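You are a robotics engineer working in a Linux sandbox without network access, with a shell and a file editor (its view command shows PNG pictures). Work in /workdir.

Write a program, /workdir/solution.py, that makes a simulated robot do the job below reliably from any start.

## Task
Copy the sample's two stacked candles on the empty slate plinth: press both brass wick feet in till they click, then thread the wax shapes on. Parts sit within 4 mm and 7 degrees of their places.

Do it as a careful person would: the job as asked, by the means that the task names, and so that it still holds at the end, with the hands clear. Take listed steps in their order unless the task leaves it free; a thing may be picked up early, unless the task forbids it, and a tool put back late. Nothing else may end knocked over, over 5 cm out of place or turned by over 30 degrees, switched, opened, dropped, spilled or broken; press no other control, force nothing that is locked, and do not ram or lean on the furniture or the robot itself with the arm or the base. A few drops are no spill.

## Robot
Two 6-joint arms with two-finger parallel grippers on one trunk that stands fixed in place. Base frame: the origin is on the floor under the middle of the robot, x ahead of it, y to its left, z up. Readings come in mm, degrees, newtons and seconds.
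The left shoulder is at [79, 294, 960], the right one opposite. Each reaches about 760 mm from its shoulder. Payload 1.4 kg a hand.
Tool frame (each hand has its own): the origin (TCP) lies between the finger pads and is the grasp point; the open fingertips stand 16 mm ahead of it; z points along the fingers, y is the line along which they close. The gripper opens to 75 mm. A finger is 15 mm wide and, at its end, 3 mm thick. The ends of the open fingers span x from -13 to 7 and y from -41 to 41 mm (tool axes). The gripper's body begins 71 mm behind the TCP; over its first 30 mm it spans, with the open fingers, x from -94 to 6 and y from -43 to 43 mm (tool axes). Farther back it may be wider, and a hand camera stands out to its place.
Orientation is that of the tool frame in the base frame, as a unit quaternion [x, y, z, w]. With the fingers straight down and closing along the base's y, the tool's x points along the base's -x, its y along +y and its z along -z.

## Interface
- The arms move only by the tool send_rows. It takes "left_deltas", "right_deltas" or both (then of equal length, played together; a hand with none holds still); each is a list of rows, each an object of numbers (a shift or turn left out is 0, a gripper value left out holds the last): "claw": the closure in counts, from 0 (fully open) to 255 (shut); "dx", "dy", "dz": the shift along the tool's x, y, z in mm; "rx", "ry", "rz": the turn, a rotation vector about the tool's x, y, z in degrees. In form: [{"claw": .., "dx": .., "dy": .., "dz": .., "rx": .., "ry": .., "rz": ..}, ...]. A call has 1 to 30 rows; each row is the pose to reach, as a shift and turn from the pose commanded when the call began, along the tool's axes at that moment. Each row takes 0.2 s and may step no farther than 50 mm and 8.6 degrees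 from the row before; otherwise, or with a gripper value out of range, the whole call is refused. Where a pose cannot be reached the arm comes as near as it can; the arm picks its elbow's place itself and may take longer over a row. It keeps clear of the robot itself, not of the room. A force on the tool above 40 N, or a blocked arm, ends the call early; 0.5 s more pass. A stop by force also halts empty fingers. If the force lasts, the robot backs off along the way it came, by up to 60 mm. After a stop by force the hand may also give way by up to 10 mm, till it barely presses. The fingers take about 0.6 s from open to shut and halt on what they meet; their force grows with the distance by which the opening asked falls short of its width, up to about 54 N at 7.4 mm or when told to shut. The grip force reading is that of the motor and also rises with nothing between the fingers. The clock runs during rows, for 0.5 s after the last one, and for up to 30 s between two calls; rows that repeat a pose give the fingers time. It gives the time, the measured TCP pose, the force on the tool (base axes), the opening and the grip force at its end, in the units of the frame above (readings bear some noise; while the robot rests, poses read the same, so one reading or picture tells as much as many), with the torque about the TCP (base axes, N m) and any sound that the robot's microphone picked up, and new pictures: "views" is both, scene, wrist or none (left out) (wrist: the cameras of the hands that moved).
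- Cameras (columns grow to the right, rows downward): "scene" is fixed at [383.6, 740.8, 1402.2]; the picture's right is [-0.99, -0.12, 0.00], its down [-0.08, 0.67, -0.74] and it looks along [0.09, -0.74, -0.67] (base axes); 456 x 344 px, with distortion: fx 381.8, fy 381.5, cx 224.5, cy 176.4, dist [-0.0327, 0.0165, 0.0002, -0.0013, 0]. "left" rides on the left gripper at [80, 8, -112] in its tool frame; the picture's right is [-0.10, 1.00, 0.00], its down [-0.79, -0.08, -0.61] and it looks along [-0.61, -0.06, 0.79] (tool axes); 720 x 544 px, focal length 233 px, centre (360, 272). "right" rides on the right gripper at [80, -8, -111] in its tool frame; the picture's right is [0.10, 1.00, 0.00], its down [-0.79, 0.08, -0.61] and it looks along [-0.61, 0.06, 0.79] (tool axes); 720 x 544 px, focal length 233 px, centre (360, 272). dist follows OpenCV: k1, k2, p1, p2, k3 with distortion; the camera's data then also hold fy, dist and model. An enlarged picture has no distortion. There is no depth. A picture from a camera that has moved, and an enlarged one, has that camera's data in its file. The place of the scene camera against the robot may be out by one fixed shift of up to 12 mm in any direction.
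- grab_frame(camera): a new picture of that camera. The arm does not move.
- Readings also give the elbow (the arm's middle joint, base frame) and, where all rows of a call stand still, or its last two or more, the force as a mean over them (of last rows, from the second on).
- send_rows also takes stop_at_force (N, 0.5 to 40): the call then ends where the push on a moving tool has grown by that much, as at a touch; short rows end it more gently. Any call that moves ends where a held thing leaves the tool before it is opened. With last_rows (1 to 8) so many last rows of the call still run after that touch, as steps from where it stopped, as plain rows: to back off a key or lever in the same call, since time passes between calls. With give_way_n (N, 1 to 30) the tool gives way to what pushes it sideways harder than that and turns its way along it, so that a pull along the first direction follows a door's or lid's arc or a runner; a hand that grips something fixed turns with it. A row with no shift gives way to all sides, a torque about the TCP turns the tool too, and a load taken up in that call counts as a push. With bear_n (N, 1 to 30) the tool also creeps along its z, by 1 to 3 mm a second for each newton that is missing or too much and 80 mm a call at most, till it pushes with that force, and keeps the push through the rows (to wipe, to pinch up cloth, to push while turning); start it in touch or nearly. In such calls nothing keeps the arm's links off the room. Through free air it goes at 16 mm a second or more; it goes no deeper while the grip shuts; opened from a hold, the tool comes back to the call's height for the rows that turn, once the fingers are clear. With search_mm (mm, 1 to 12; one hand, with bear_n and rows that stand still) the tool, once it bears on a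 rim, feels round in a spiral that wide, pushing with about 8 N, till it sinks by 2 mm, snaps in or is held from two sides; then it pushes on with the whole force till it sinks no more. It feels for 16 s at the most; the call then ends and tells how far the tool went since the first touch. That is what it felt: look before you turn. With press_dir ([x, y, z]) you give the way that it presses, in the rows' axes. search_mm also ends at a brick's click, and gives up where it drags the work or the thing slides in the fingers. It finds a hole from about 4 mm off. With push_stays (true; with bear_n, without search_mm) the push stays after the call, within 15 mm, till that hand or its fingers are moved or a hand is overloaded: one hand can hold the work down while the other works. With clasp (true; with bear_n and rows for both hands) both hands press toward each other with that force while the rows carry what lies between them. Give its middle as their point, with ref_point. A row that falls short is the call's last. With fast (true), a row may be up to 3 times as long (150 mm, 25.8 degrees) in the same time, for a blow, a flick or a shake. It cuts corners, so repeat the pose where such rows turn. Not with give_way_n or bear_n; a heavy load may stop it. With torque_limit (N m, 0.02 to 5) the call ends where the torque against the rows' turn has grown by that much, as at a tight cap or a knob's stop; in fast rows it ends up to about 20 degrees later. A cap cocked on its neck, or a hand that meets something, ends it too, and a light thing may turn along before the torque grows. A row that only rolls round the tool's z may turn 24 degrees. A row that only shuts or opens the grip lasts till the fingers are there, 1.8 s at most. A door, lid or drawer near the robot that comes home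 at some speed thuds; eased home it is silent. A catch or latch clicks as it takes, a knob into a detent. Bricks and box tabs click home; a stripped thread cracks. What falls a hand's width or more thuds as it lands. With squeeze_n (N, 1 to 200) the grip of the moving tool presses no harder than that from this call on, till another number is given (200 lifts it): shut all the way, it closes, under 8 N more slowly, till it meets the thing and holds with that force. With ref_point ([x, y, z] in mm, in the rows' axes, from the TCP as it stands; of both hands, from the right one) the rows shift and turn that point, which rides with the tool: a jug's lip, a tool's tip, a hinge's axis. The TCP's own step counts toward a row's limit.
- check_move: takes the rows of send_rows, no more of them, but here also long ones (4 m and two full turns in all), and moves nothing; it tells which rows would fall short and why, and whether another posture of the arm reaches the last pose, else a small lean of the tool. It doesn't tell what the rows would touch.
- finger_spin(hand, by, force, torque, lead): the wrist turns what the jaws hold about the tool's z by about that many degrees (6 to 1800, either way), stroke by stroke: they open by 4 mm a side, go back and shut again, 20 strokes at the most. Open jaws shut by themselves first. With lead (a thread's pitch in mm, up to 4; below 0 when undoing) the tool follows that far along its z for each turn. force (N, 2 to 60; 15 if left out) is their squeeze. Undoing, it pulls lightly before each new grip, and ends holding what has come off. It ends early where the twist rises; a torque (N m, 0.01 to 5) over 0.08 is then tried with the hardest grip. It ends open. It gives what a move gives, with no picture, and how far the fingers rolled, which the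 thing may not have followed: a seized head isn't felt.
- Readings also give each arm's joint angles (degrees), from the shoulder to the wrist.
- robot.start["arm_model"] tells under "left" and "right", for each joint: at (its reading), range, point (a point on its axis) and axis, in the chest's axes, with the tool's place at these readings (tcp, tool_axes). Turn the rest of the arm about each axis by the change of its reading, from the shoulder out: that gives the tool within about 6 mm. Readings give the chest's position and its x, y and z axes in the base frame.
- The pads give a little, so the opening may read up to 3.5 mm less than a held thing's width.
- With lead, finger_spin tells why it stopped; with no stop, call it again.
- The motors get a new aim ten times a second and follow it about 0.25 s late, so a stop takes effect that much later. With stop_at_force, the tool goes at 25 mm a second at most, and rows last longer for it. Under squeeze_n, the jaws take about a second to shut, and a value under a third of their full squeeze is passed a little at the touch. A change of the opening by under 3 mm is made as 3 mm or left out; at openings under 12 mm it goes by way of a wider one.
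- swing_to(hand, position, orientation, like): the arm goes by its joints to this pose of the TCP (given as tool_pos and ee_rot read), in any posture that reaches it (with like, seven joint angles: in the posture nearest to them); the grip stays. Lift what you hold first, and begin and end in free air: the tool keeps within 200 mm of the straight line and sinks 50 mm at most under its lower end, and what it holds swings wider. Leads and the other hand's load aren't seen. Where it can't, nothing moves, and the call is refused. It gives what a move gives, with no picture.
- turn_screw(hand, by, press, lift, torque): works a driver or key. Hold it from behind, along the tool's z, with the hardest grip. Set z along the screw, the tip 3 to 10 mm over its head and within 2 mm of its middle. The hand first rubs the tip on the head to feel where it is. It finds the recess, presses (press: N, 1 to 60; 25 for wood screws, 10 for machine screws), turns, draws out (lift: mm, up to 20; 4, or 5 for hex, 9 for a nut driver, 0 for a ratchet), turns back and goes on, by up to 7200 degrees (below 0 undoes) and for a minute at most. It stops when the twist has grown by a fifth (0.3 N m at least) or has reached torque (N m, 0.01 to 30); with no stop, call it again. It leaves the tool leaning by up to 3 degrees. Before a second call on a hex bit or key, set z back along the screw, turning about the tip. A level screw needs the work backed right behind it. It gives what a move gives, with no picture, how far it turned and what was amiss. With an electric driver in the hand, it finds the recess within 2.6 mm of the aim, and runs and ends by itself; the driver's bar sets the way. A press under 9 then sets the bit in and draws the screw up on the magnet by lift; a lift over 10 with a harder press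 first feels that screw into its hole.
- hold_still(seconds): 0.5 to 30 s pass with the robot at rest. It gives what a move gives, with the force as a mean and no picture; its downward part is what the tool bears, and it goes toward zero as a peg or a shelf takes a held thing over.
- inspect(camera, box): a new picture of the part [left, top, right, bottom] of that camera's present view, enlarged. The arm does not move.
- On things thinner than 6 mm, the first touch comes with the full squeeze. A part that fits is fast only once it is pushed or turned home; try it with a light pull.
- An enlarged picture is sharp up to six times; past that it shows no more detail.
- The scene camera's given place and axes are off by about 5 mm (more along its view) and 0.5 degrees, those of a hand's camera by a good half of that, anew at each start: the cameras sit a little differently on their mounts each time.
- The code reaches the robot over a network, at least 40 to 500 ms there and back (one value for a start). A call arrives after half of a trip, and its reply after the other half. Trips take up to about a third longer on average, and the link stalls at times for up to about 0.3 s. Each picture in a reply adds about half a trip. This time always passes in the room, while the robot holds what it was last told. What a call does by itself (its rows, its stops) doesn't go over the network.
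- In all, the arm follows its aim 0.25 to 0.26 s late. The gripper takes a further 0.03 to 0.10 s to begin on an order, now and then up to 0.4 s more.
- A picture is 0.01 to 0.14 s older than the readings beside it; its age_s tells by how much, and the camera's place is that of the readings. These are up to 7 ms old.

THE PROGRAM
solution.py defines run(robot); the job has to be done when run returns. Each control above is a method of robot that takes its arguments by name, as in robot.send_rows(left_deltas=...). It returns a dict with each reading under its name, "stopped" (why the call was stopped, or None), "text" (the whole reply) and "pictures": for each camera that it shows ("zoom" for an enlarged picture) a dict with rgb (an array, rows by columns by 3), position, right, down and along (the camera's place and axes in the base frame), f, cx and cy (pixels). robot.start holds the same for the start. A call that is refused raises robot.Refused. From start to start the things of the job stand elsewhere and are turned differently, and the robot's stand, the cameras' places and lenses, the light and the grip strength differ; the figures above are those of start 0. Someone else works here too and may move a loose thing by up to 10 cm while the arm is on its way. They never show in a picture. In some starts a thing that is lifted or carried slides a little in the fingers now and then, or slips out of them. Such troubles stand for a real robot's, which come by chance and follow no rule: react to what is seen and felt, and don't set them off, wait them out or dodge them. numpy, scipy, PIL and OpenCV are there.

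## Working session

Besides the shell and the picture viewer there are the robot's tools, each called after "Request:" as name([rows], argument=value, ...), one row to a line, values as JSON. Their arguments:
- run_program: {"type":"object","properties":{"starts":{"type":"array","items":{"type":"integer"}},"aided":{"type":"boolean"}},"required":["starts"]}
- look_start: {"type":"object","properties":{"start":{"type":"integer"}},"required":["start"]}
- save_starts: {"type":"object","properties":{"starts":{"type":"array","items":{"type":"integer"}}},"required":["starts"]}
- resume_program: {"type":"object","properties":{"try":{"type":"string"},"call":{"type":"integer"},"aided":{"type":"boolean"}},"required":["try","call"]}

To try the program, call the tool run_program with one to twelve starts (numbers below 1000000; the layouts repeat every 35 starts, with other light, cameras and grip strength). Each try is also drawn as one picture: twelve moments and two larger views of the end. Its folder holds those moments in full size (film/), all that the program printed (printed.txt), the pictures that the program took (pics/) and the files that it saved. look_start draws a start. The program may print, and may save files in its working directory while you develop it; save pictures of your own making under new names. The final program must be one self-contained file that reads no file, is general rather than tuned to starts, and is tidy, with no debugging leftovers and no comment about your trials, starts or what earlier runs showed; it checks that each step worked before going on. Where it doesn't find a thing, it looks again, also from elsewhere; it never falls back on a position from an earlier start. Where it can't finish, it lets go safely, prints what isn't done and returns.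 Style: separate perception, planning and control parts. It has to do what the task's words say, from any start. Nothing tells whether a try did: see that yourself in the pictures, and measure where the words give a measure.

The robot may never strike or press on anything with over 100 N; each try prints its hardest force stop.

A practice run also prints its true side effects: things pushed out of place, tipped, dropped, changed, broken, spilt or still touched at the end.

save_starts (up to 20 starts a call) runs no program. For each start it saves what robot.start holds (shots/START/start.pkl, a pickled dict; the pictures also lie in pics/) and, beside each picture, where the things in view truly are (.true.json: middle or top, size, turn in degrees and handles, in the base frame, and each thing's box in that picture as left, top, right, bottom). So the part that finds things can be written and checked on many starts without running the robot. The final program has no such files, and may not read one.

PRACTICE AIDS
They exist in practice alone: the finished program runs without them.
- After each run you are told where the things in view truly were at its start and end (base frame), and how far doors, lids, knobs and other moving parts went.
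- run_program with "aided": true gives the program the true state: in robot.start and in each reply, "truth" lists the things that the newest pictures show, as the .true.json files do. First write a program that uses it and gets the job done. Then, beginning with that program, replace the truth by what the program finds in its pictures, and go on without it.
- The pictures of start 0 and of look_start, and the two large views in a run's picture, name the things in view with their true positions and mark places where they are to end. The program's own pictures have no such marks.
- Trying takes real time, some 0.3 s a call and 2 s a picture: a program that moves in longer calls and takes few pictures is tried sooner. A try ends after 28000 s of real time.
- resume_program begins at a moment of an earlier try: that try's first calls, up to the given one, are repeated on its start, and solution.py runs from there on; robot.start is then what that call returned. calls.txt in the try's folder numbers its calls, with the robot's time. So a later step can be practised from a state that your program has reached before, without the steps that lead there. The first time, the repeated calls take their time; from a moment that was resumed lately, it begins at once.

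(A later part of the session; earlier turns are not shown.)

Request:
run_program(starts=[46,47,48,49,50,51,52,53,54,55,56,57], aided=true)

```text
start 46: the program ran to its end; ended at 1060 s after 571 calls; force stops 0; side effects: none; picture: runs/031_start46/film.png
truly, at the start (base frame, mm): empty slate plinth middle [504.0, 84.0, 750.0], turned -92.0 degrees; red wax disc middle [614.0, 102.0, 748.0], turned 68.0 degrees; cream wax rosette middle [414.0, 252.0, 749.0], turned -104.0 degrees; green wax saucer middle [345.0, -349.0, 751.0], turned -45.0 degrees; yellow wax disc middle [492.0, 265.0, 748.0], turned -10.0 degrees; pink wax rosette middle [386.0, -6.0, 749.0], turned -94.0 degrees; blue wax cone middle [699.0, 373.0, 753.0], turned 136.0 degrees; teal wax disc middle [368.0, 466.0, 748.0], turned -95.0 degrees; orange wax ball middle [418.0, -284.0, 755.0], turned 9.0 degrees; purple wax rosette middle [475.0, -80.0, 749.0], turned -88.0 degrees; cream wax saucer middle [349.0, 161.0, 751.0], turned 148.0 degrees; red wax ball middle [614.0, -222.0, 755.0], turned 135.0 degrees; footed wick middle [368.0, 332.0, 811.0], turned -172.0 degrees; footed wick middle [555.0, -139.0, 811.0], turned 63.0 degrees; sample sign middle [699.0, -124.0, 766.0], turned -94.0 degrees
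truly, at the end (base frame, mm): empty slate plinth middle [503.0, 84.0, 750.0], turned -92.0 degrees; red wax disc middle [505.0, 136.0, 777.0], turned 126.0 degrees; cream wax rosette middle [506.0, 137.0, 794.0], turned -35.0 degrees; green wax saucer middle [505.0, 137.0, 814.0], turned 35.0 degrees; yellow wax disc middle [506.0, 136.0, 833.0], turned -10.0 degrees; pink wax rosette middle [506.0, 137.0, 850.0], turned -55.0 degrees; blue wax cone middle [505.0, 137.0, 872.0], turned 146.0 degrees; teal wax disc middle [501.0, 32.0, 777.0], turned 79.0 degrees; orange wax ball middle [501.0, 33.0, 800.0], turned 50.0 degrees; purple wax rosette middle [502.0, 33.0, 824.0], turned -78.0 degrees; cream wax saucer middle [501.0, 33.0, 844.0], turned -153.0 degrees; red wax ball middle [502.0, 33.0, 870.0], turned 175.0 degrees; footed wick middle [506.0, 136.0, 826.0], turned 80.0 degrees; footed wick middle [501.0, 32.0, 826.0], turned 83.0 degrees
Trying again: dropped.
Trying again: the cream saucer is not where it was.
Trying again: dropped.
Trying again: dropped.
Trying again: stopped in row 6 (left hand): the held thing left the tool; the commanded pose is now the measured one.
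RESULT OK calls 571 t 1059.8 cpu 37

start 47: the program ran to its end; ended at 1002 s after 495 calls; force stops 0; side effects: sc red ball on the floor; picture: runs/031_start47/film.png
truly, at the start (base frame, mm): empty slate plinth middle [581.0, -136.0, 750.0], turned -57.0 degrees; red wax disc middle [409.0, -614.0, 748.0], turned 2.0 degrees; cream wax rosette middle [345.0, 47.0, 749.0], turned -109.0 degrees; green wax saucer middle [368.0, -54.0, 751.0], turned 102.0 degrees; yellow wax disc middle [590.0, 255.0, 748.0], turned 92.0 degrees; pink wax rosette middle [395.0, -226.0, 749.0], turned -124.0 degrees; blue wax cone middle [336.0, 249.0, 753.0], turned -39.0 degrees; teal wax disc middle [428.0, 206.0, 748.0], turned 173.0 degrees; orange wax ball middle [672.0, -415.0, 755.0], turned -52.0 degrees; purple wax rosette middle [483.0, -342.0, 749.0], turned -87.0 degrees; cream wax saucer middle [621.0, 26.0, 751.0], turned -123.0 degrees; red wax ball middle [370.0, -337.0, 755.0], turned -155.0 degrees; footed wick middle [315.0, -211.0, 811.0], turned -79.0 degrees; footed wick middle [390.0, -491.0, 811.0], turned -39.0 degrees
truly, at the end (base frame, mm): empty slate plinth middle [581.0, -136.0, 750.0], turned -57.0 degrees; red wax disc middle [552.0, -92.0, 777.0], turned 101.0 degrees; cream wax rosette middle [552.0, -92.0, 794.0], turned -39.0 degrees; green wax saucer middle [552.0, -91.0, 814.0], turned 152.0 degrees; yellow wax disc middle [552.0, -92.0, 833.0], turned 51.0 degrees; pink wax rosette middle [552.0, -92.0, 850.0], turned -93.0 degrees; blue wax cone middle [336.0, 249.0, 753.0], turned -39.0 degrees; teal wax disc middle [609.0, -179.0, 777.0], turned 123.0 degrees; orange wax ball middle [608.0, -179.0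, 800.0], turned -22.0 degrees; purple wax rosette middle [609.0, -179.0, 824.0], turned -57.0 degrees; cream wax saucer middle [608.0, -179.0, 844.0], turned -104.0 degrees; red wax ball middle [469.0, -2466.0, 19.0], turned -120.0 degrees; footed wick middle [553.0, -92.0, 826.0], turned 86.0 degrees; footed wick middle [609.0, -179.0, 826.0], turned 73.0 degrees
Trying again: dropped.
Not done, as the red ball is nowhere to be seen. Not in place: red ball, blue cone.
RESULT BAD blue cone [-216.7  341.4 -119. ] tilt 0; red ball

start 48: the program ran to its end; ended at 937 s after 491 calls; force stops 0; side effects: none; picture: runs/031_start48/film.png
truly, at the start (base frame, mm): empty slate plinth middle [486.0, 78.0, 750.0], turned 101.0 degrees; red wax disc middle [490.0, -278.0, 748.0], turned 149.0 degrees; cream wax rosette middle [380.0, 244.0, 749.0], turned -62.0 degrees; green wax saucer middle [351.0, -28.0, 751.0], turned 52.0 degrees; yellow wax disc middle [296.0, 146.0, 748.0], turned -26.0 degrees; pink wax rosette middle [437.0, -179.0, 749.0], turned -82.0 degrees; blue wax cone middle [424.0, 489.0, 753.0], turned -28.0 degrees; teal wax disc middle [569.0, 371.0, 748.0], turned -23.0 degrees; orange wax ball middle [409.0, -251.0, 755.0], turned 55.0 degrees; purple wax rosette middle [458.0, -86.0, 749.0], turned -94.0 degrees; cream wax saucer middle [585.0, -111.0, 751.0], turned -3.0 degrees; red wax ball middle [438.0, -366.0, 755.0], turned 109.0 degrees; footed wick middle [685.0, 54.0, 811.0], turned -113.0 degrees; footed wick middle [630.0, 138.0, 811.0], turned 3.0 degrees
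truly, at the end (base frame, mm): empty slate plinth middle [486.0, 78.0, 750.0], turned 101.0 degrees; red wax disc middle [496.0, 26.0, 777.0], turned -153.0 degrees; cream wax rosette middle [496.0, 26.0, 794.0], turned -106.0 degrees; green wax saucer middle [496.0, 27.0, 814.0], turned 147.0 degrees; yellow wax disc middle [497.0, 26.0, 833.0], turned -157.0 degrees; pink wax rosette middle [496.0, 26.0, 850.0], turned -65.0 degrees; blue wax cone middle [497.0, 26.0, 872.0], turned -84.0 degrees; teal wax disc middle [475.0, 128.0, 777.0], turned -54.0 degrees; orange wax ball middle [475.0, 129.0, 800.0], turned -89.0 degrees; purple wax rosette middle [476.0, 128.0, 824.0], turned -114.0 degrees; cream wax saucer middle [475.0, 128.0, 844.0], turned 17.0 degrees; red wax ball middle [476.0, 128.0, 870.0], turned 179.0 degrees; footed wick middle [496.0, 27.0, 826.0], turned -103.0 degrees; footed wick middle [476.0, 129.0, 826.0], turned 3.0 degrees
Trying again: dropped.
Trying again: the green saucer is not where it was.
RESULT OK calls 491 t 936.6 cpu 23

start 49: the program ran to its end; ended at 956 s after 493 calls; force stops 0; side effects: none; picture: runs/031_start49/film.png
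truly, at the start (base frame, mm): empty slate plinth middle [495.0, -118.0, 750.0], turned -92.0 degrees; red wax disc middle [268.0, -331.0, 748.0], turned 177.0 degrees; cream wax rosette middle [350.0, 215.0, 749.0], turned -59.0 degrees; green wax saucer middle [324.0, 108.0, 751.0], turned 1.0 degrees; yellow wax disc middle [417.0, 378.0, 748.0], turned 61.0 degrees; pink wax rosette middle [251.0, -115.0, 749.0], turned -128.0 degrees; blue wax cone middle [502.0, 34.0, 753.0], turned -133.0 degrees; teal wax disc middle [437.0, 193.0, 748.0], turned 103.0 degrees; orange wax ball middle [258.0, -254.0, 755.0], turned 56.0 degrees; purple wax rosette middle [360.0, -179.0, 749.0], turned -55.0 degrees; cream wax saucer middle [337.0, -14.0, 751.0], turned 45.0 degrees; red wax ball middle [439.0, -290.0, 755.0], turned 56.0 degrees; footed wick middle [545.0, 170.0, 811.0], turned 149.0 degrees; footed wick middle [352.0, -440.0, 811.0], turned 86.0 degrees; sample sign middle [612.0, -135.0, 766.0], turned -116.0 degrees; finished sample middle [701.0, 92.0, 818.0], turned -65.0 degrees
truly, at the end (base frame, mm): empty slate plinth middle [495.0, -118.0, 750.0], turned -92.0 degrees; red wax disc middle [496.0, -65.0, 777.0], turned -13.0 degrees; cream wax rosette middle [496.0, -66.0, 794.0], turned -99.0 degrees; green wax saucer middle [496.0, -66.0, 814.0], turned -56.0 degrees; yellow wax disc middle [496.0, -65.0, 833.0], turned 31.0 degrees; pink wax rosette middle [496.0, -66.0, 850.0], turned -37.0 degrees; blue wax cone middle [497.0, -66.0, 872.0], turned -123.0 degrees; teal wax disc middle [492.0, -170.0, 777.0], turned 43.0 degrees; orange wax ball middle [493.0, -171.0, 800.0], turned -34.0 degrees; purple wax rosette middle [493.0, -170.0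, 824.0], turned -78.0 degrees; cream wax saucer middle [492.0, -170.0, 844.0], turned 11.0 degrees; red wax ball middle [492.0, -169.0, 870.0], turned 76.0 degrees; footed wick middle [496.0, -66.0, 826.0], turned 125.0 degrees; footed wick middle [493.0, -170.0, 826.0], turned 39.0 degrees
Trying again: the purple rosette is not where it was.
Trying again: stopped in row 5 (right hand): the held thing left the tool; the commanded pose is now the measured one.
Trying again: stopped in row 5 (left hand): the held thing left the tool; the commanded pose is now the measured one.
Trying again: stopped in row 5 (right hand): the held thing left the tool; the commanded pose is now the measured one.
RESULT OK calls 493 t 955.1 cpu 30

start 50: the program ran to its end; ended at 1045 s after 525 calls; force stops 0; side effects: none; picture: runs/031_start50/film.png
truly, at the start (base frame, mm): empty slate plinth middle [296.0, -20.0, 750.0], turned -161.0 degrees; red wax disc middle [325.0, -295.0, 748.0], turned 10.0 degrees; cream wax rosette middle [200.0, 189.0, 749.0], turned -81.0 degrees; green wax saucer middle [422.0, -186.0, 751.0], turned -66.0 degrees; yellow wax disc middle [349.0, 204.0, 748.0], turned -151.0 degrees; pink wax rosette middle [241.0, -172.0, 749.0], turned -98.0 degrees; blue wax cone middle [436.0, 222.0, 753.0], turned -36.0 degrees; teal wax disc middle [523.0, 251.0, 748.0], turned -145.0 degrees; orange wax ball middle [494.0, -92.0, 755.0], turned 99.0 degrees; purple wax rosette middle [309.0, -150.0, 749.0], turned -82.0 degrees; cream wax saucer middle [450.0, 347.0, 751.0], turned -110.0 degrees; red wax ball middle [406.0, -338.0, 755.0], turned 165.0 degrees; footed wick middle [414.0, 122.0, 811.0], turned -92.0 degrees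; footed wick middle [464.0, 12.0, 811.0], turned -2.0 degrees; sample sign middle [584.0, -224.0, 766.0], turned -95.0 degrees; finished sample middle [633.0, 74.0, 818.0], turned -92.0 degrees
truly, at the end (base frame, mm): empty slate plinth middle [296.0, -20.0, 750.0], turned -161.0 degrees; red wax disc middle [346.0, -4.0, 777.0], turned -89.0 degrees; cream wax rosette middle [346.0, -3.0, 794.0], turned -21.0 degrees; green wax saucer middle [346.0, -4.0, 814.0], turned 15.0 degrees; yellow wax disc middle [345.0, -3.0, 833.0], turned 150.0 degrees; pink wax rosette middle [346.0, -4.0, 850.0], turned -158.0 degrees; blue wax cone middle [346.0, -4.0, 872.0], turned 78.0 degrees; teal wax disc middle [247.0, -36.0, 777.0], turned 85.0 degrees; orange wax ball middle [248.0, -37.0, 800.0], turned -134.0 degrees; purple wax rosette middle [246.0, -36.0, 824.0], turned -76.0 degrees; cream wax saucer middle [247.0, -36.0, 844.0], turned -180.0 degrees; red wax ball middle [247.0, -36.0, 870.0], turned -115.0 degrees; footed wick middle [346.0, -3.0, 826.0], turned -111.0 degrees; footed wick middle [247.0, -36.0, 826.0], turned -2.0 degrees
Trying again: dropped.
Trying again: stopped in row 8 (left hand): the held thing left the tool; the commanded pose is now the measured one.
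Trying again: dropped.
Trying again: stopped in row 8 (left hand): the held thing left the tool; the commanded pose is now the measured one.
RESULT OK calls 525 t 1044.9 cpu 36

start 51: the program ran to its end; ended at 744 s after 341 calls; force stops 0; side effects: sc green saucer on the floor; picture: runs/031_start51/film.png
truly, at the start (base frame, mm): empty slate plinth middle [444.0, 81.0, 750.0], turned 16.0 degrees; red wax disc middle [631.0, -66.0, 748.0], turned -152.0 degrees; cream wax rosette middle [335.0, 336.0, 749.0], turned -97.0 degrees; green wax saucer middle [312.0, -172.0, 751.0], turned -35.0 degrees; yellow wax disc middle [371.0, 442.0, 748.0], turned 156.0 degrees; pink wax rosette middle [310.0, -57.0, 749.0], turned -103.0 degrees; blue wax cone middle [596.0, 189.0, 753.0], turned -140.0 degrees; teal wax disc middle [553.0, 410.0, 748.0], turned 16.0 degrees; orange wax ball middle [596.0, 72.0, 755.0], turned -72.0 degrees; purple wax rosette middle [409.0, -77.0, 749.0], turned -93.0 degrees; cream wax saucer middle [526.0, 514.0, 751.0], turned 134.0 degrees; red wax ball middle [407.0, -256.0, 755.0], turned 161.0 degrees; footed wick middle [276.0, 216.0, 811.0], turned -169.0 degrees; footed wick middle [355.0, 205.0, 811.0], turned -164.0 degrees; finished sample middle [721.0, 172.0, 818.0], turned -83.0 degrees
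truly, at the end (base frame, mm): empty slate plinth middle [444.0, 81.0, 750.0], turned 16.0 degrees; red wax disc middle [394.0, 66.0, 777.0], turned -116.0 degrees; cream wax rosette middle [393.0, 67.0, 794.0], turned 133.0 degrees; green wax saucer middle [-998.0, 2229.0, 25.0], turned -60.0 degrees; yellow wax disc middle [371.0, 442.0, 748.0], turned 156.0 degrees; pink wax rosette middle [312.0, -65.0, 749.0], turned -103.0 degrees; blue wax cone middle [596.0, 189.0, 753.0], turned -140.0 degrees; teal wax disc middle [493.0, 96.0, 777.0], turned 178.0 degrees; orange wax ball middle [493.0, 96.0, 800.0], turned -52.0 degrees; purple wax rosette middle [409.0, -77.0, 749.0], turned -93.0 degrees; cream wax saucer middle [526.0, 514.0, 751.0], turned 134.0 degrees; red wax ball middle [407.0, -256.0, 755.0], turned 161.0 degrees; footed wick middle [494.0, 95.0, 826.0], turned 170.0 degrees; footed wick middle [394.0, 67.0, 826.0], turned -173.0 degrees
Trying again: dropped.
Not done, as the green saucer is nowhere to be seen. Not in place: yellow disc, pink rosette, purple rosette, green saucer, cream saucer, red ball, blue cone.
RESULT BAD green saucer [-1392.   2162.3  -789. ] tilt 90; y

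start 52: the program ran to its end; ended at 1245 s after 598 calls; force stops 0; side effects: none; picture: runs/031_start52/film.png
truly, at the start (base frame, mm): empty slate plinth middle [564.0, 56.0, 750.0], turned 92.0 degrees; red wax disc middle [321.0, 71.0, 748.0], turned 134.0 degrees; cream wax rosette middle [324.0, 299.0, 749.0], turned -84.0 degrees; green wax saucer middle [298.0, -287.0, 751.0], turned 163.0 degrees; yellow wax disc middle [406.0, 482.0, 748.0], turned -49.0 degrees; pink wax rosette middle [301.0, -62.0, 749.0], turned -116.0 degrees; blue wax cone middle [296.0, 165.0, 753.0], turned 170.0 degrees; teal wax disc middle [503.0, 335.0, 748.0], turned -114.0 degrees; orange wax ball middle [234.0, 24.0, 755.0], turned 95.0 degrees; purple wax rosette middle [418.0, -62.0, 749.0], turned -116.0 degrees; cream wax saucer middle [406.0, 336.0, 751.0], turned 85.0 degrees; red wax ball middle [423.0, -186.0, 755.0], turned 77.0 degrees; footed wick middle [533.0, 243.0, 811.0], turned -151.0 degrees; footed wick middle [393.0, 227.0, 811.0], turned -32.0 degrees; sample sign middle [642.0, -126.0, 766.0], turned -95.0 degrees; finished sample middle [711.0, 177.0, 818.0], turned -81.0 degrees
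truly, at the end (base frame, mm): empty slate plinth middle [564.0, 56.0, 750.0], turned 92.0 degrees; red wax disc middle [565.0, 4.0, 777.0], turned 113.0 degrees; cream wax rosette middle [565.0, 3.0, 794.0], turned -105.0 degrees; green wax saucer middle [565.0, 4.0, 814.0], turned -47.0 degrees; yellow wax disc middle [565.0, 4.0, 833.0], turned -79.0 degrees; pink wax rosette middle [565.0, 4.0, 850.0], turned -65.0 degrees; blue wax cone middle [565.0, 4.0, 872.0], turned -101.0 degrees; teal wax disc middle [561.0, 108.0, 777.0], turned -114.0 degrees; orange wax ball middle [561.0, 108.0, 800.0], turned -148.0 degrees; purple wax rosette middle [562.0, 109.0, 824.0], turned -86.0 degrees; cream wax saucer middle [561.0, 108.0, 844.0], turned 105.0 degrees; red wax ball middle [562.0, 108.0, 870.0], turned 47.0 degrees; footed wick middle [562.0, 108.0, 826.0], turned -163.0 degrees; footed wick middle [566.0, 4.0, 826.0], turned -62.0 degrees
Trying again: dropped.
Trying again: dropped.
Trying again: dropped.
Trying again: dropped.
RESULT OK calls 598 t 1244.7 cpu 36

start 53: the program ran to its end; ended at 846 s after 466 calls; force stops 0; side effects: none; picture: runs/031_start53/film.png
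truly, at the start (base frame, mm): empty slate plinth middle [384.0, 44.0, 750.0], turned 68.0 degrees; red wax disc middle [241.0, -51.0, 748.0], turned -65.0 degrees; cream wax rosette middle [247.0, 219.0, 749.0], turned -107.0 degrees; green wax saucer middle [563.0, -147.0, 751.0], turned 168.0 degrees; yellow wax disc middle [555.0, 139.0, 748.0], turned -155.0 degrees; pink wax rosette middle [237.0, -140.0, 749.0], turned -88.0 degrees; blue wax cone middle [330.0, 248.0, 753.0], turned -9.0 degrees; teal wax disc middle [399.0, 325.0, 748.0], turned 76.0 degrees; orange wax ball middle [523.0, -48.0, 755.0], turned -24.0 degrees; purple wax rosette middle [403.0, -123.0, 749.0], turned -83.0 degrees; cream wax saucer middle [492.0, 277.0, 751.0], turned -104.0 degrees; red wax ball middle [418.0, -389.0, 755.0], turned 70.0 degrees; footed wick middle [234.0, 131.0, 811.0], turned 171.0 degrees; footed wick middle [319.0, -381.0, 811.0], turned 61.0 degrees; sample sign middle [690.0, -156.0, 766.0], turned -99.0 degrees
truly, at the end (base frame, mm): empty slate plinth middle [384.0, 44.0, 750.0], turned 68.0 degrees; red wax disc middle [364.0, -4.0, 777.0], turned -144.0 degrees; cream wax rosette middle [364.0, -4.0, 794.0], turned 93.0 degrees; green wax saucer middle [364.0, -5.0, 814.0], turned 149.0 degrees; yellow wax disc middle [365.0, -5.0, 833.0], turned 165.0 degrees; pink wax rosette middle [365.0, -5.0, 850.0], turned 165.0 degrees; blue wax cone middle [363.0, -4.0, 872.0], turned -118.0 degrees; teal wax disc middle [403.0, 93.0, 777.0], turned 155.0 degrees; purple wax rosette middle [403.0, 93.0, 824.0], turned -100.0 degrees; cream wax saucer middle [402.0, 92.0, 844.0], turned -135.0 degrees; footed wick middle [403.0, 92.0, 826.0],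 turned 111.0 degrees; footed wick middle [364.0, -4.0, 826.0], turned -43.0 degrees
Trying again: stopped in row 7 (left hand): the held thing left the tool; the commanded pose is now the measured one.
RESULT OK calls 466 t 845.5 cpu 26

start 54: the program ran to its end; ended at 888 s after 456 calls; force stops 0; side effects: none; picture: runs/031_start54/film.png
truly, at the start (base frame, mm): empty slate plinth middle [276.0, -73.0, 750.0], turned 9.0 degrees; red wax disc middle [462.0, -146.0, 748.0], turned -8.0 degrees; cream wax rosette middle [282.0, 95.0, 749.0], turned -100.0 degrees; green wax saucer middle [330.0, -465.0, 751.0], turned -26.0 degrees; yellow wax disc middle [357.0, 131.0, 748.0], turned -180.0 degrees; pink wax rosette middle [209.0, -279.0, 749.0], turned -129.0 degrees; blue wax cone middle [458.0, -45.0, 753.0], turned 114.0 degrees; teal wax disc middle [537.0, 260.0, 748.0], turned 72.0 degrees; orange wax ball middle [355.0, -335.0, 755.0], turned 127.0 degrees; purple wax rosette middle [297.0, -255.0, 749.0], turned -91.0 degrees; cream wax saucer middle [342.0, 219.0, 751.0], turned -170.0 degrees; red wax ball middle [310.0, -182.0, 755.0], turned -51.0 degrees; footed wick middle [261.0, 255.0, 811.0], turned -144.0 degrees; footed wick middle [481.0, -275.0, 811.0], turned -77.0 degrees; sample sign middle [578.0, -228.0, 766.0], turned -88.0 degrees; finished sample middle [655.0, 34.0, 818.0], turned -92.0 degrees
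truly, at the end (base frame, mm): empty slate plinth middle [276.0, -74.0, 750.0], turned 9.0 degrees; red wax disc middle [224.0, -82.0, 777.0], turned 22.0 degrees; cream wax rosette middle [225.0, -83.0, 794.0], turned -100.0 degrees; green wax saucer middle [224.0, -81.0, 814.0], turned 74.0 degrees; yellow wax disc middle [224.0, -81.0, 833.0], turned -170.0 degrees; pink wax rosette middle [181.0, -224.0, 749.0], turned -123.0 degrees; blue wax cone middle [458.0, -45.0, 753.0], turned 114.0 degrees; teal wax disc middle [327.0, -64.0, 777.0], turned 41.0 degrees; orange wax ball middle [326.0, -65.0, 800.0], turned -114.0 degrees; purple wax rosette middle [327.0, -64.0, 824.0], turned 69.0 degrees; cream wax saucer middle [327.0, -65.0, 844.0], turned 69.0 degrees; red wax ball middle [310.0, -182.0, 755.0], turned -51.0 degrees; footed wick middle [327.0, -65.0, 826.0], turned -114.0 degrees; footed wick middle [224.0, -82.0, 826.0], turned -2.0 degrees
Trying again: the pink rosette is not where it was.
Trying again: the pink rosette is not where it was.
Trying again: the pink rosette is not where it was.
Trying again: the pink rosette is not where it was.
Trying again: the pink rosette is not where it was.
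Trying again: the pink rosette is not where it was.
Trying again: the pink rosette is not where it was.
Trying again: the pink rosette is not where it was.
Trying again: the pink rosette is not where it was.
Trying again: a pose was out of reach.
Trying again: a pose was out of reach.
Trying again: a pose was out of reach.
Not done, as the pink rosette could not be brought to its place. Not in place: pink rosette, red ball, blue cone.
RESULT BAD pink rosette [ -43.6 -141.9 -101. ] tilt 0; blue

start 55: the program ran to its end; ended at 975 s after 484 calls; force stops 0; side effects: none; picture: runs/031_start55/film.png
truly, at the start (base frame, mm): empty slate plinth middle [311.0, 95.0, 750.0], turned 85.0 degrees; red wax disc middle [438.0, -200.0, 748.0], turned 161.0 degrees; cream wax rosette middle [346.0, 242.0, 749.0], turned -91.0 degrees; green wax saucer middle [238.0, -183.0, 751.0], turned 103.0 degrees; yellow wax disc middle [254.0, 484.0, 748.0], turned 71.0 degrees; pink wax rosette middle [271.0, -56.0, 749.0], turned -77.0 degrees; blue wax cone middle [545.0, 175.0, 753.0], turned -149.0 degrees; teal wax disc middle [501.0, 448.0, 748.0], turned -91.0 degrees; orange wax ball middle [556.0, -12.0, 755.0], turned -105.0 degrees; purple wax rosette middle [425.0, -12.0, 749.0], turned -76.0 degrees; cream wax saucer middle [454.0, 181.0, 751.0], turned -112.0 degrees; red wax ball middle [492.0, -102.0, 755.0], turned -96.0 degrees; footed wick middle [297.0, 348.0, 811.0], turned 51.0 degrees; footed wick middle [476.0, 69.0, 811.0], turned -128.0 degrees; sample sign middle [637.0, -88.0, 766.0], turned -102.0 degrees
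truly, at the end (base frame, mm): empty slate plinth middle [311.0, 95.0, 750.0], turned 85.0 degrees; red wax disc middle [307.0, 42.0, 777.0], turned 101.0 degrees; cream wax rosette middle [306.0, 43.0, 794.0], turned 89.0 degrees; green wax saucer middle [308.0, 43.0, 814.0], turned 33.0 degrees; yellow wax disc middle [307.0, 43.0, 833.0], turned -68.0 degrees; pink wax rosette middle [306.0, 43.0, 850.0], turned -67.0 degrees; blue wax cone middle [307.0, 44.0, 872.0], turned -56.0 degrees; teal wax disc middle [316.0, 146.0, 777.0], turned -21.0 degrees; orange wax ball middle [315.0, 147.0, 800.0], turned -75.0 degrees; purple wax rosette middle [315.0, 146.0, 824.0], turned -56.0 degrees; cream wax saucer middle [316.0, 147.0, 844.0], turned -42.0 degrees; red wax ball middle [315.0, 146.0, 870.0], turned -67.0 degrees; footed wick middle [315.0, 147.0, 826.0], turned 26.0 degrees; footed wick middle [307.0, 43.0, 826.0], turned -73.0 degrees
Trying again: the red disc is not where it was.
Trying again: dropped.
Trying again: dropped.
RESULT OK calls 484 t 974.3 cpu 30

start 56: the program ran to its end; ended at 789 s after 462 calls; force stops 0; side effects: none; picture: runs/031_start56/film.png
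truly, at the start (base frame, mm): empty slate plinth middle [492.0, 39.0, 750.0], turned -108.0 degrees; red wax disc middle [572.0, -120.0, 748.0], turned -12.0 degrees; cream wax rosette middle [387.0, 265.0, 749.0], turned -66.0 degrees; green wax saucer middle [379.0, -316.0, 751.0], turned -28.0 degrees; yellow wax disc middle [285.0, 437.0, 748.0], turned -160.0 degrees; pink wax rosette middle [286.0, -76.0, 749.0], turned -96.0 degrees; blue wax cone middle [466.0, 380.0, 753.0], turned -33.0 degrees; teal wax disc middle [312.0, 23.0, 748.0], turned -64.0 degrees; orange wax ball middle [586.0, -208.0, 755.0], turned -114.0 degrees; purple wax rosette middle [411.0, -144.0, 749.0], turned -96.0 degrees; cream wax saucer middle [561.0, 294.0, 751.0], turned 91.0 degrees; red wax ball middle [284.0, -356.0, 755.0], turned -21.0 degrees; footed wick middle [293.0, 161.0, 811.0], turned 100.0 degrees; footed wick middle [249.0, -182.0, 811.0], turned 138.0 degrees; sample sign middle [671.0, -107.0, 766.0], turned -58.0 degrees
truly, at the end (base frame, mm): empty slate plinth middle [492.0, 39.0, 750.0], turned -108.0 degrees; red wax disc middle [508.0, 88.0, 777.0], turned -112.0 degrees; cream wax rosette middle [508.0, 89.0, 794.0], turned 55.0 degrees; green wax saucer middle [507.0, 88.0, 814.0], turned 32.0 degrees; yellow wax disc middle [507.0, 89.0, 833.0], turned 59.0 degrees; pink wax rosette middle [508.0, 89.0, 850.0], turned -67.0 degrees; blue wax cone middle [508.0, 89.0, 872.0], turned -76.0 degrees; teal wax disc middle [475.0, -11.0, 777.0], turned 116.0 degrees; orange wax ball middle [476.0, -10.0, 800.0], turned -94.0 degrees; purple wax rosette middle [476.0, -10.0, 824.0], turned -86.0 degrees; cream wax saucer middle [475.0, -9.0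, 844.0], turned 61.0 degrees; red wax ball middle [476.0, -9.0, 870.0], turned -81.0 degrees; footed wick middle [508.0, 89.0, 826.0], turned 38.0 degrees; footed wick middle [475.0, -10.0, 826.0], turned 176.0 degrees
Trying again: dropped.
RESULT OK calls 462 t 789.0 cpu 21

start 57: the program ran to its end; ended at 1005 s after 418 calls; force stops 0; side effects: none; picture: runs/031_start57/film.png
truly, at the start (base frame, mm): empty slate plinth middle [500.0, 189.0, 750.0], turned -94.0 degrees; red wax disc middle [623.0, 28.0, 748.0], turned 57.0 degrees; cream wax rosette middle [395.0, 347.0, 749.0], turned -65.0 degrees; green wax saucer middle [448.0, -157.0, 751.0], turned 160.0 degrees; yellow wax disc middle [363.0, 178.0, 748.0], turned -147.0 degrees; pink wax rosette middle [349.0, -76.0, 749.0], turned -58.0 degrees; blue wax cone middle [699.0, 283.0, 753.0], turned 92.0 degrees; teal wax disc middle [566.0, 422.0, 748.0], turned -161.0 degrees; orange wax ball middle [438.0, 13.0, 755.0], turned 29.0 degrees; purple wax rosette middle [510.0, 8.0, 749.0], turned -91.0 degrees; cream wax saucer middle [365.0, 510.0, 751.0], turned 24.0 degrees; red wax ball middle [523.0, -80.0, 755.0], turned 56.0 degrees; footed wick middle [648.0, 369.0, 811.0], turned -44.0 degrees; footed wick middle [453.0, -357.0, 811.0], turned 49.0 degrees
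truly, at the end (base frame, mm): empty slate plinth middle [500.0, 189.0, 750.0], turned -94.0 degrees; red wax disc middle [504.0, 241.0, 777.0], turned 127.0 degrees; cream wax rosette middle [503.0, 242.0, 794.0], turned 9.0 degrees; green wax saucer middle [448.0, -157.0, 751.0], turned 160.0 degrees; yellow wax disc middle [363.0, 178.0, 748.0], turned -147.0 degrees; pink wax rosette middle [349.0, -77.0, 749.0], turned -58.0 degrees; blue wax cone middle [699.0, 283.0, 753.0], turned 92.0 degrees; teal wax disc middle [497.0, 137.0, 777.0], turned -27.0 degrees; orange wax ball middle [763.0, -55.0, 758.0], turned 112.0 degrees; purple wax rosette middle [510.0, 8.0, 749.0], turned -91.0 degrees; cream wax saucer middle [365.0, 510.0, 751.0], turned 24.0 degrees; red wax ball middle [523.0, -80.0, 755.0], turned 56.0 degrees; footed wick middle [503.0, 241.0, 826.0], turned -78.0 degrees; footed wick middle [496.0, 137.0, 826.0], turned 60.0 degrees
Trying again: stopped in row 7 (left hand): the held thing left the tool; the commanded pose is now the measured one.
Trying again: the orange ball is not where it was.
Trying again: dropped.
Trying again: the orange ball is not where it was.
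Trying again: the orange ball is not where it was.
Trying again: the orange ball is not where it was.
Trying again: stopped in row 25 (left hand): the held thing left the tool; the commanded pose is now the measured one.
Trying again: the orange ball is not where it was.
Trying again: the orange ball is not where it was.
Not done, as no hand can bring the orange ball to its place. Not in place: yellow disc, pink rosette, purple rosette, green saucer, cream saucer, orange ball, red ball, blue cone.
RESULT BAD green saucer [ -55.6 -397.9  -63. ] tilt 0; yello
```

```bash
cd /workdir && ls runs | tail -15 && wc -l src/* && cat runs/031_start54/printed.txt | head -50 && grep -v TRACE runs/031_start54/log.txt | cut -c1-220 | tail -90
```

```text
028_start35
029_start35
030_start31
031_start46
031_start47
031_start48
031_start49
031_start50
031_start51
031_start52
031_start53
031_start54
031_start55
031_start56
031_start57
   98 src/a_head.py
  200 src/b_robot.py
  282 src/c_vision.py
  162 src/d_filter.py
  406 src/e_scene.py
  406 src/g_plan.py
  174 src/h_control.py
  323 src/j_job.py
 2051 total
Trying again: the pink rosette is not where it was.
Trying again: the pink rosette is not where it was.
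Trying again: the pink rosette is not where it was.
Trying again: the pink rosette is not where it was.
Trying again: the pink rosette is not where it was.
Trying again: the pink rosette is not where it was.
Trying again: the pink rosette is not where it was.
Trying again: the pink rosette is not where it was.
Trying again: the pink rosette is not where it was.
Trying again: a pose was out of reach.
Trying again: a pose was out of reach.
Trying again: a pose was out of reach.
Not done, as the pink rosette could not be brought to its place. Not in place: pink rosette, red ball, blue cone.
RESULT BAD pink rosette [ -43.6 -141.9 -101. ] tilt 0; blue 
 349  674.6   look #349 right f851 n=0 0.0s pink rosette:standing>missing@[ 210.1 -279.7]
 350  674.6   look #350 right f399 n=1 0.1s
 350  674.6 SETBACK the pink rosette is not where it was
 351  674.6   look #351 right f233 n=4 P 0.1s
 352  674.6   examine #352 pink rosette at [ 181.9 -223.1] True standing (array([ 180.4, -226.1,  740. ]), 0) true [([181.0, -224.0, 749.0], 0)]
 352  674.6   plan [ 180.4 -226.1] right h0 ease 0.15 lean -16.0 tcp [ 1.7 18.1] y 0.0 roll 0.0 via None 0.6s
 354  681.5   look #354 right f233 n=3 P 0.1s
 356  685.4   settle 1 [ 1.5 -1.2  0.3]
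 358  686.5   look #358 right f856 n=0 0.0s
 359  686.5   look #359 right f398 n=0 0.0s
 359  686.5 SETBACK the pink rosette is not where it was
 360  686.5   look #360 right f233 n=0 0.0s
 362  692.3   look #362 right f233 n=4 P 0.1s
 363  692.3   examine #363 pink rosette at [ 180.9 -224.6] True standing (array([ 182.6, -223.8,  740. ]), 0) true [([181.0, -224.0, 749.0], 0)]
 363  692.3   plan [ 182.6 -223.8] right h0 ease 0.32 lean -16.0 tcp [ 1.7 18.1] y 0.0 roll 0.0 via None 0.5s
 365  698.7   look #365 right f233 n=3 P 0.1s
 367  702.6   settle 1 [1.6 0.4 1.2]
 369  703.7   look #369 right f851 n=0 0.0s
 370  703.7   look #370 right f397 n=0 0.0s
 370  703.7 SETBACK the pink rosette is not where it was
 371  703.7   look #371 right f233 n=0 0.0s
 373  709.5   look #373 right f233 n=4 P 0.1s
 374  709.5   examine #374 pink rosette at [ 181.4 -224.6] True standing (array([ 182.4, -223.9,  740. ]), 0) true [([181.0, -224.0, 749.0], 0)]
 374  709.5   plan [ 182.4 -223.9] right h0 ease 0.31 lean -16.0 tcp [ 1.7 18.1] y 0.0 roll 0.0 via None 0.6s
 376  716.0   look #376 right f233 n=3 P 0.1s
 378  719.9   settle 1 [2.1 0.1 0.3]
 380  721.0   look #380 right f856 n=0 0.0s
 381  721.0   look #381 right f398 n=0 0.0s
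 381  721.0 SETBACK the pink rosette is not where it was
 382  721.0   look #382 right f233 n=0 0.0s
 384  726.8   look #384 right f233 n=4 P 0.1s
 385  726.8   examine #385 pink rosette at [ 181.1 -223.9] True standing (array([ 182.6, -224. ,  740. ]), 0) true [([181.0, -224.0, 749.0], 0)]
 385  726.8   plan [ 182.6 -224. ] right h0 ease 0.31 lean -16.0 tcp [ 1.7 18.1] y 0.0 roll 0.0 via None 0.6s
 387  733.3   look #387 right f233 n=3 P 0.1s
 389  737.2   settle 1 [2.5 0.7 1.3]
 391  738.3   look #391 right f851 n=0 0.0s
 392  738.3   look #392 right f399 n=0 0.0s
 392  738.3 SETBACK the pink rosette is not where it was
 393  738.3   look #393 right f233 n=0 0.0s
 395  744.1   look #395 right f233 n=4 P 0.1s
 396  744.1   examine #396 pink rosette at [ 181.5 -224.2] True standing (array([ 182.8, -223.8,  740. ]), 0) true [([181.0, -224.0, 749.0], 0)]
 396  744.1   plan [ 182.8 -223.8] right h0 ease 0.33 lean -16.0 tcp [ 1.7 18.1] y 0.0 roll 0.0 via None 1.5s
 398  751.6   look #398 right f233 n=3 P 0.1s
 400  755.5   settle 1 [2.1 0.  0.6]
 402  756.6   look #402 right f845 n=0 0.0s
 403  756.6   look #403 right f396 n=0 0.0s
 403  756.6 SETBACK the pink rosette is not where it was
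 404  756.6   look #404 right f233 n=0 0.0s
 406  762.4   look #406 right f233 n=4 P 0.1s
 407  762.4   examine #407 pink rosette at [ 181.  -225.1] True standing (array([ 182.4, -223.6,  740. ]), 0) true [([181.0, -224.0, 749.0], 0)]
 407  762.4   plan [ 182.4 -223.6] right h0 ease 0.32 lean -16.0 tcp [ 1.7 18.1] y 0.0 roll 0.0 via None 4.3s
 409  772.8   look #409 right f233 n=3 P 0.1s
 411  776.6   settle 1 [ 0.5 -0.6  1.9]
 413  777.7   look #413 right f860 n=0 0.0s
 414  777.7   look #414 right f402 n=0 0.0s
 414  777.7 SETBACK the pink rosette is not where it was
 415  777.7   look #415 right f233 n=0 0.0s
 417  783.6   look #417 right f233 n=4 P 0.1s
 418  783.6   examine #418 pink rosette at [ 181.6 -224.5] True standing (array([ 183. , -223.5,  740. ]), 0) true [([181.0, -224.0, 749.0], 0)]
 418  783.6   plan [ 183.  -223.5] right h-10 ease -0.57 lean -26.0 tcp [ 2.6 18.2] y 0.0 roll 0.0 via None 5.2s
 420  794.5   look #420 right f233 n=3 P 0.1s
 422  798.4   settle 1 [1.6 0.7 0.7]
 424  799.5   look #424 right f851 n=0 0.0s
 425  799.5   look #425 right f402 n=0 0.0s
 425  799.5 SETBACK the pink rosette is not where it was
 426  799.5   look #426 right f233 n=1 P 0.1s
 427  799.5   examine #427 pink rosette at [ 189.8 -222.9] False missing  true [([181.0, -224.0, 749.0], 0)]
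 429  806.3   look #429 right f233 n=4 P 0.1s
 430  806.3   examine #430 pink rosette at [ 181.7 -224.5] True standing (array([ 183.1, -223.5,  740. ]), 0) true [([181.0, -224.0, 749.0], 0)]
 430  806.3   plan [ 183.1 -223.5] right h0 ease 0.35 lean -16.0 tcp [ 1.7 18.1] y 0.0 roll 0.0 via None 7.2s
 432  819.5   look #432 right f233 n=3 P 0.1s
 434  823.4   settle 1 [0.9 0.7 0.9]
 436  824.4   look #436 right f856 n=0 0.0s
 437  824.4   look #437 right f399 n=0 0.0s
 437  824.4 SETBACK the pink rosette is not where it was
 438  824.4   look #438 right f233 n=0 0.0s
 440  830.2   look #440 right f233 n=4 P 0.1s
 441  830.2   examine #441 pink rosette at [ 181.6 -224.6] True standing (array([ 182.8, -224. ,  740. ]), 0) true [([181.0, -224.0, 749.0], 0)]
 441  830.2   plan [ 182.8 -224. ] right h-10 ease -0.57 lean -26.0 tcp [ 2.6 18.2] y 0.0 roll 0.0 via None 8.0s
 443  843.9   look #443 right f233 n=3 P 0.1s
 445  847.1    TEXT right hand out of reach, approached as far as the arm can: row 4 (row 4: the arm would meet the robot's body; short by 22.0 mm and 0.0 degrees)
 446  848.0 SETBACK a pose was out of reach
 446  848.0   plan [ 182.5 -224.6] right h10 ease -0.55 lean -26.0 tcp [ 2.6 18.2] y 0.0 roll 0.0 via None 10.6s
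 448  860.9   look #448 right f233 n=2 0.1s
 450  864.4    TEXT right hand out of reach, approached as far as the arm can: row 4 (row 4: the arm would meet the robot's body; short by 4.0 mm and 0.0 degrees)
 451  865.3 SETBACK a pose was out of reach
 451  865.3   plan [ 182.6 -224.4] right h0 ease 0.29 lean -16.0 tcp [ 1.7 18.1] y 0.0 roll 0.0 via None 11.8s
 452  878.0    TEXT right hand out of reach, approached as far as the arm can: row 1 (row 1: the arm would meet the robot's body; short by 35.0 mm and 0.0 degrees)
 452  878.0 SETBACK a pose was out of reach
 455  887.7 RESULT BAD pink rosette [ -43.6 -141.9 -101. ] tilt 0; blue cone [ 233.4   37.1 -119. ] tilt 0; red ball [ -17.4 -116.1 -115. ] tilt 0 calls 455 t 887.7 cpu 85
```

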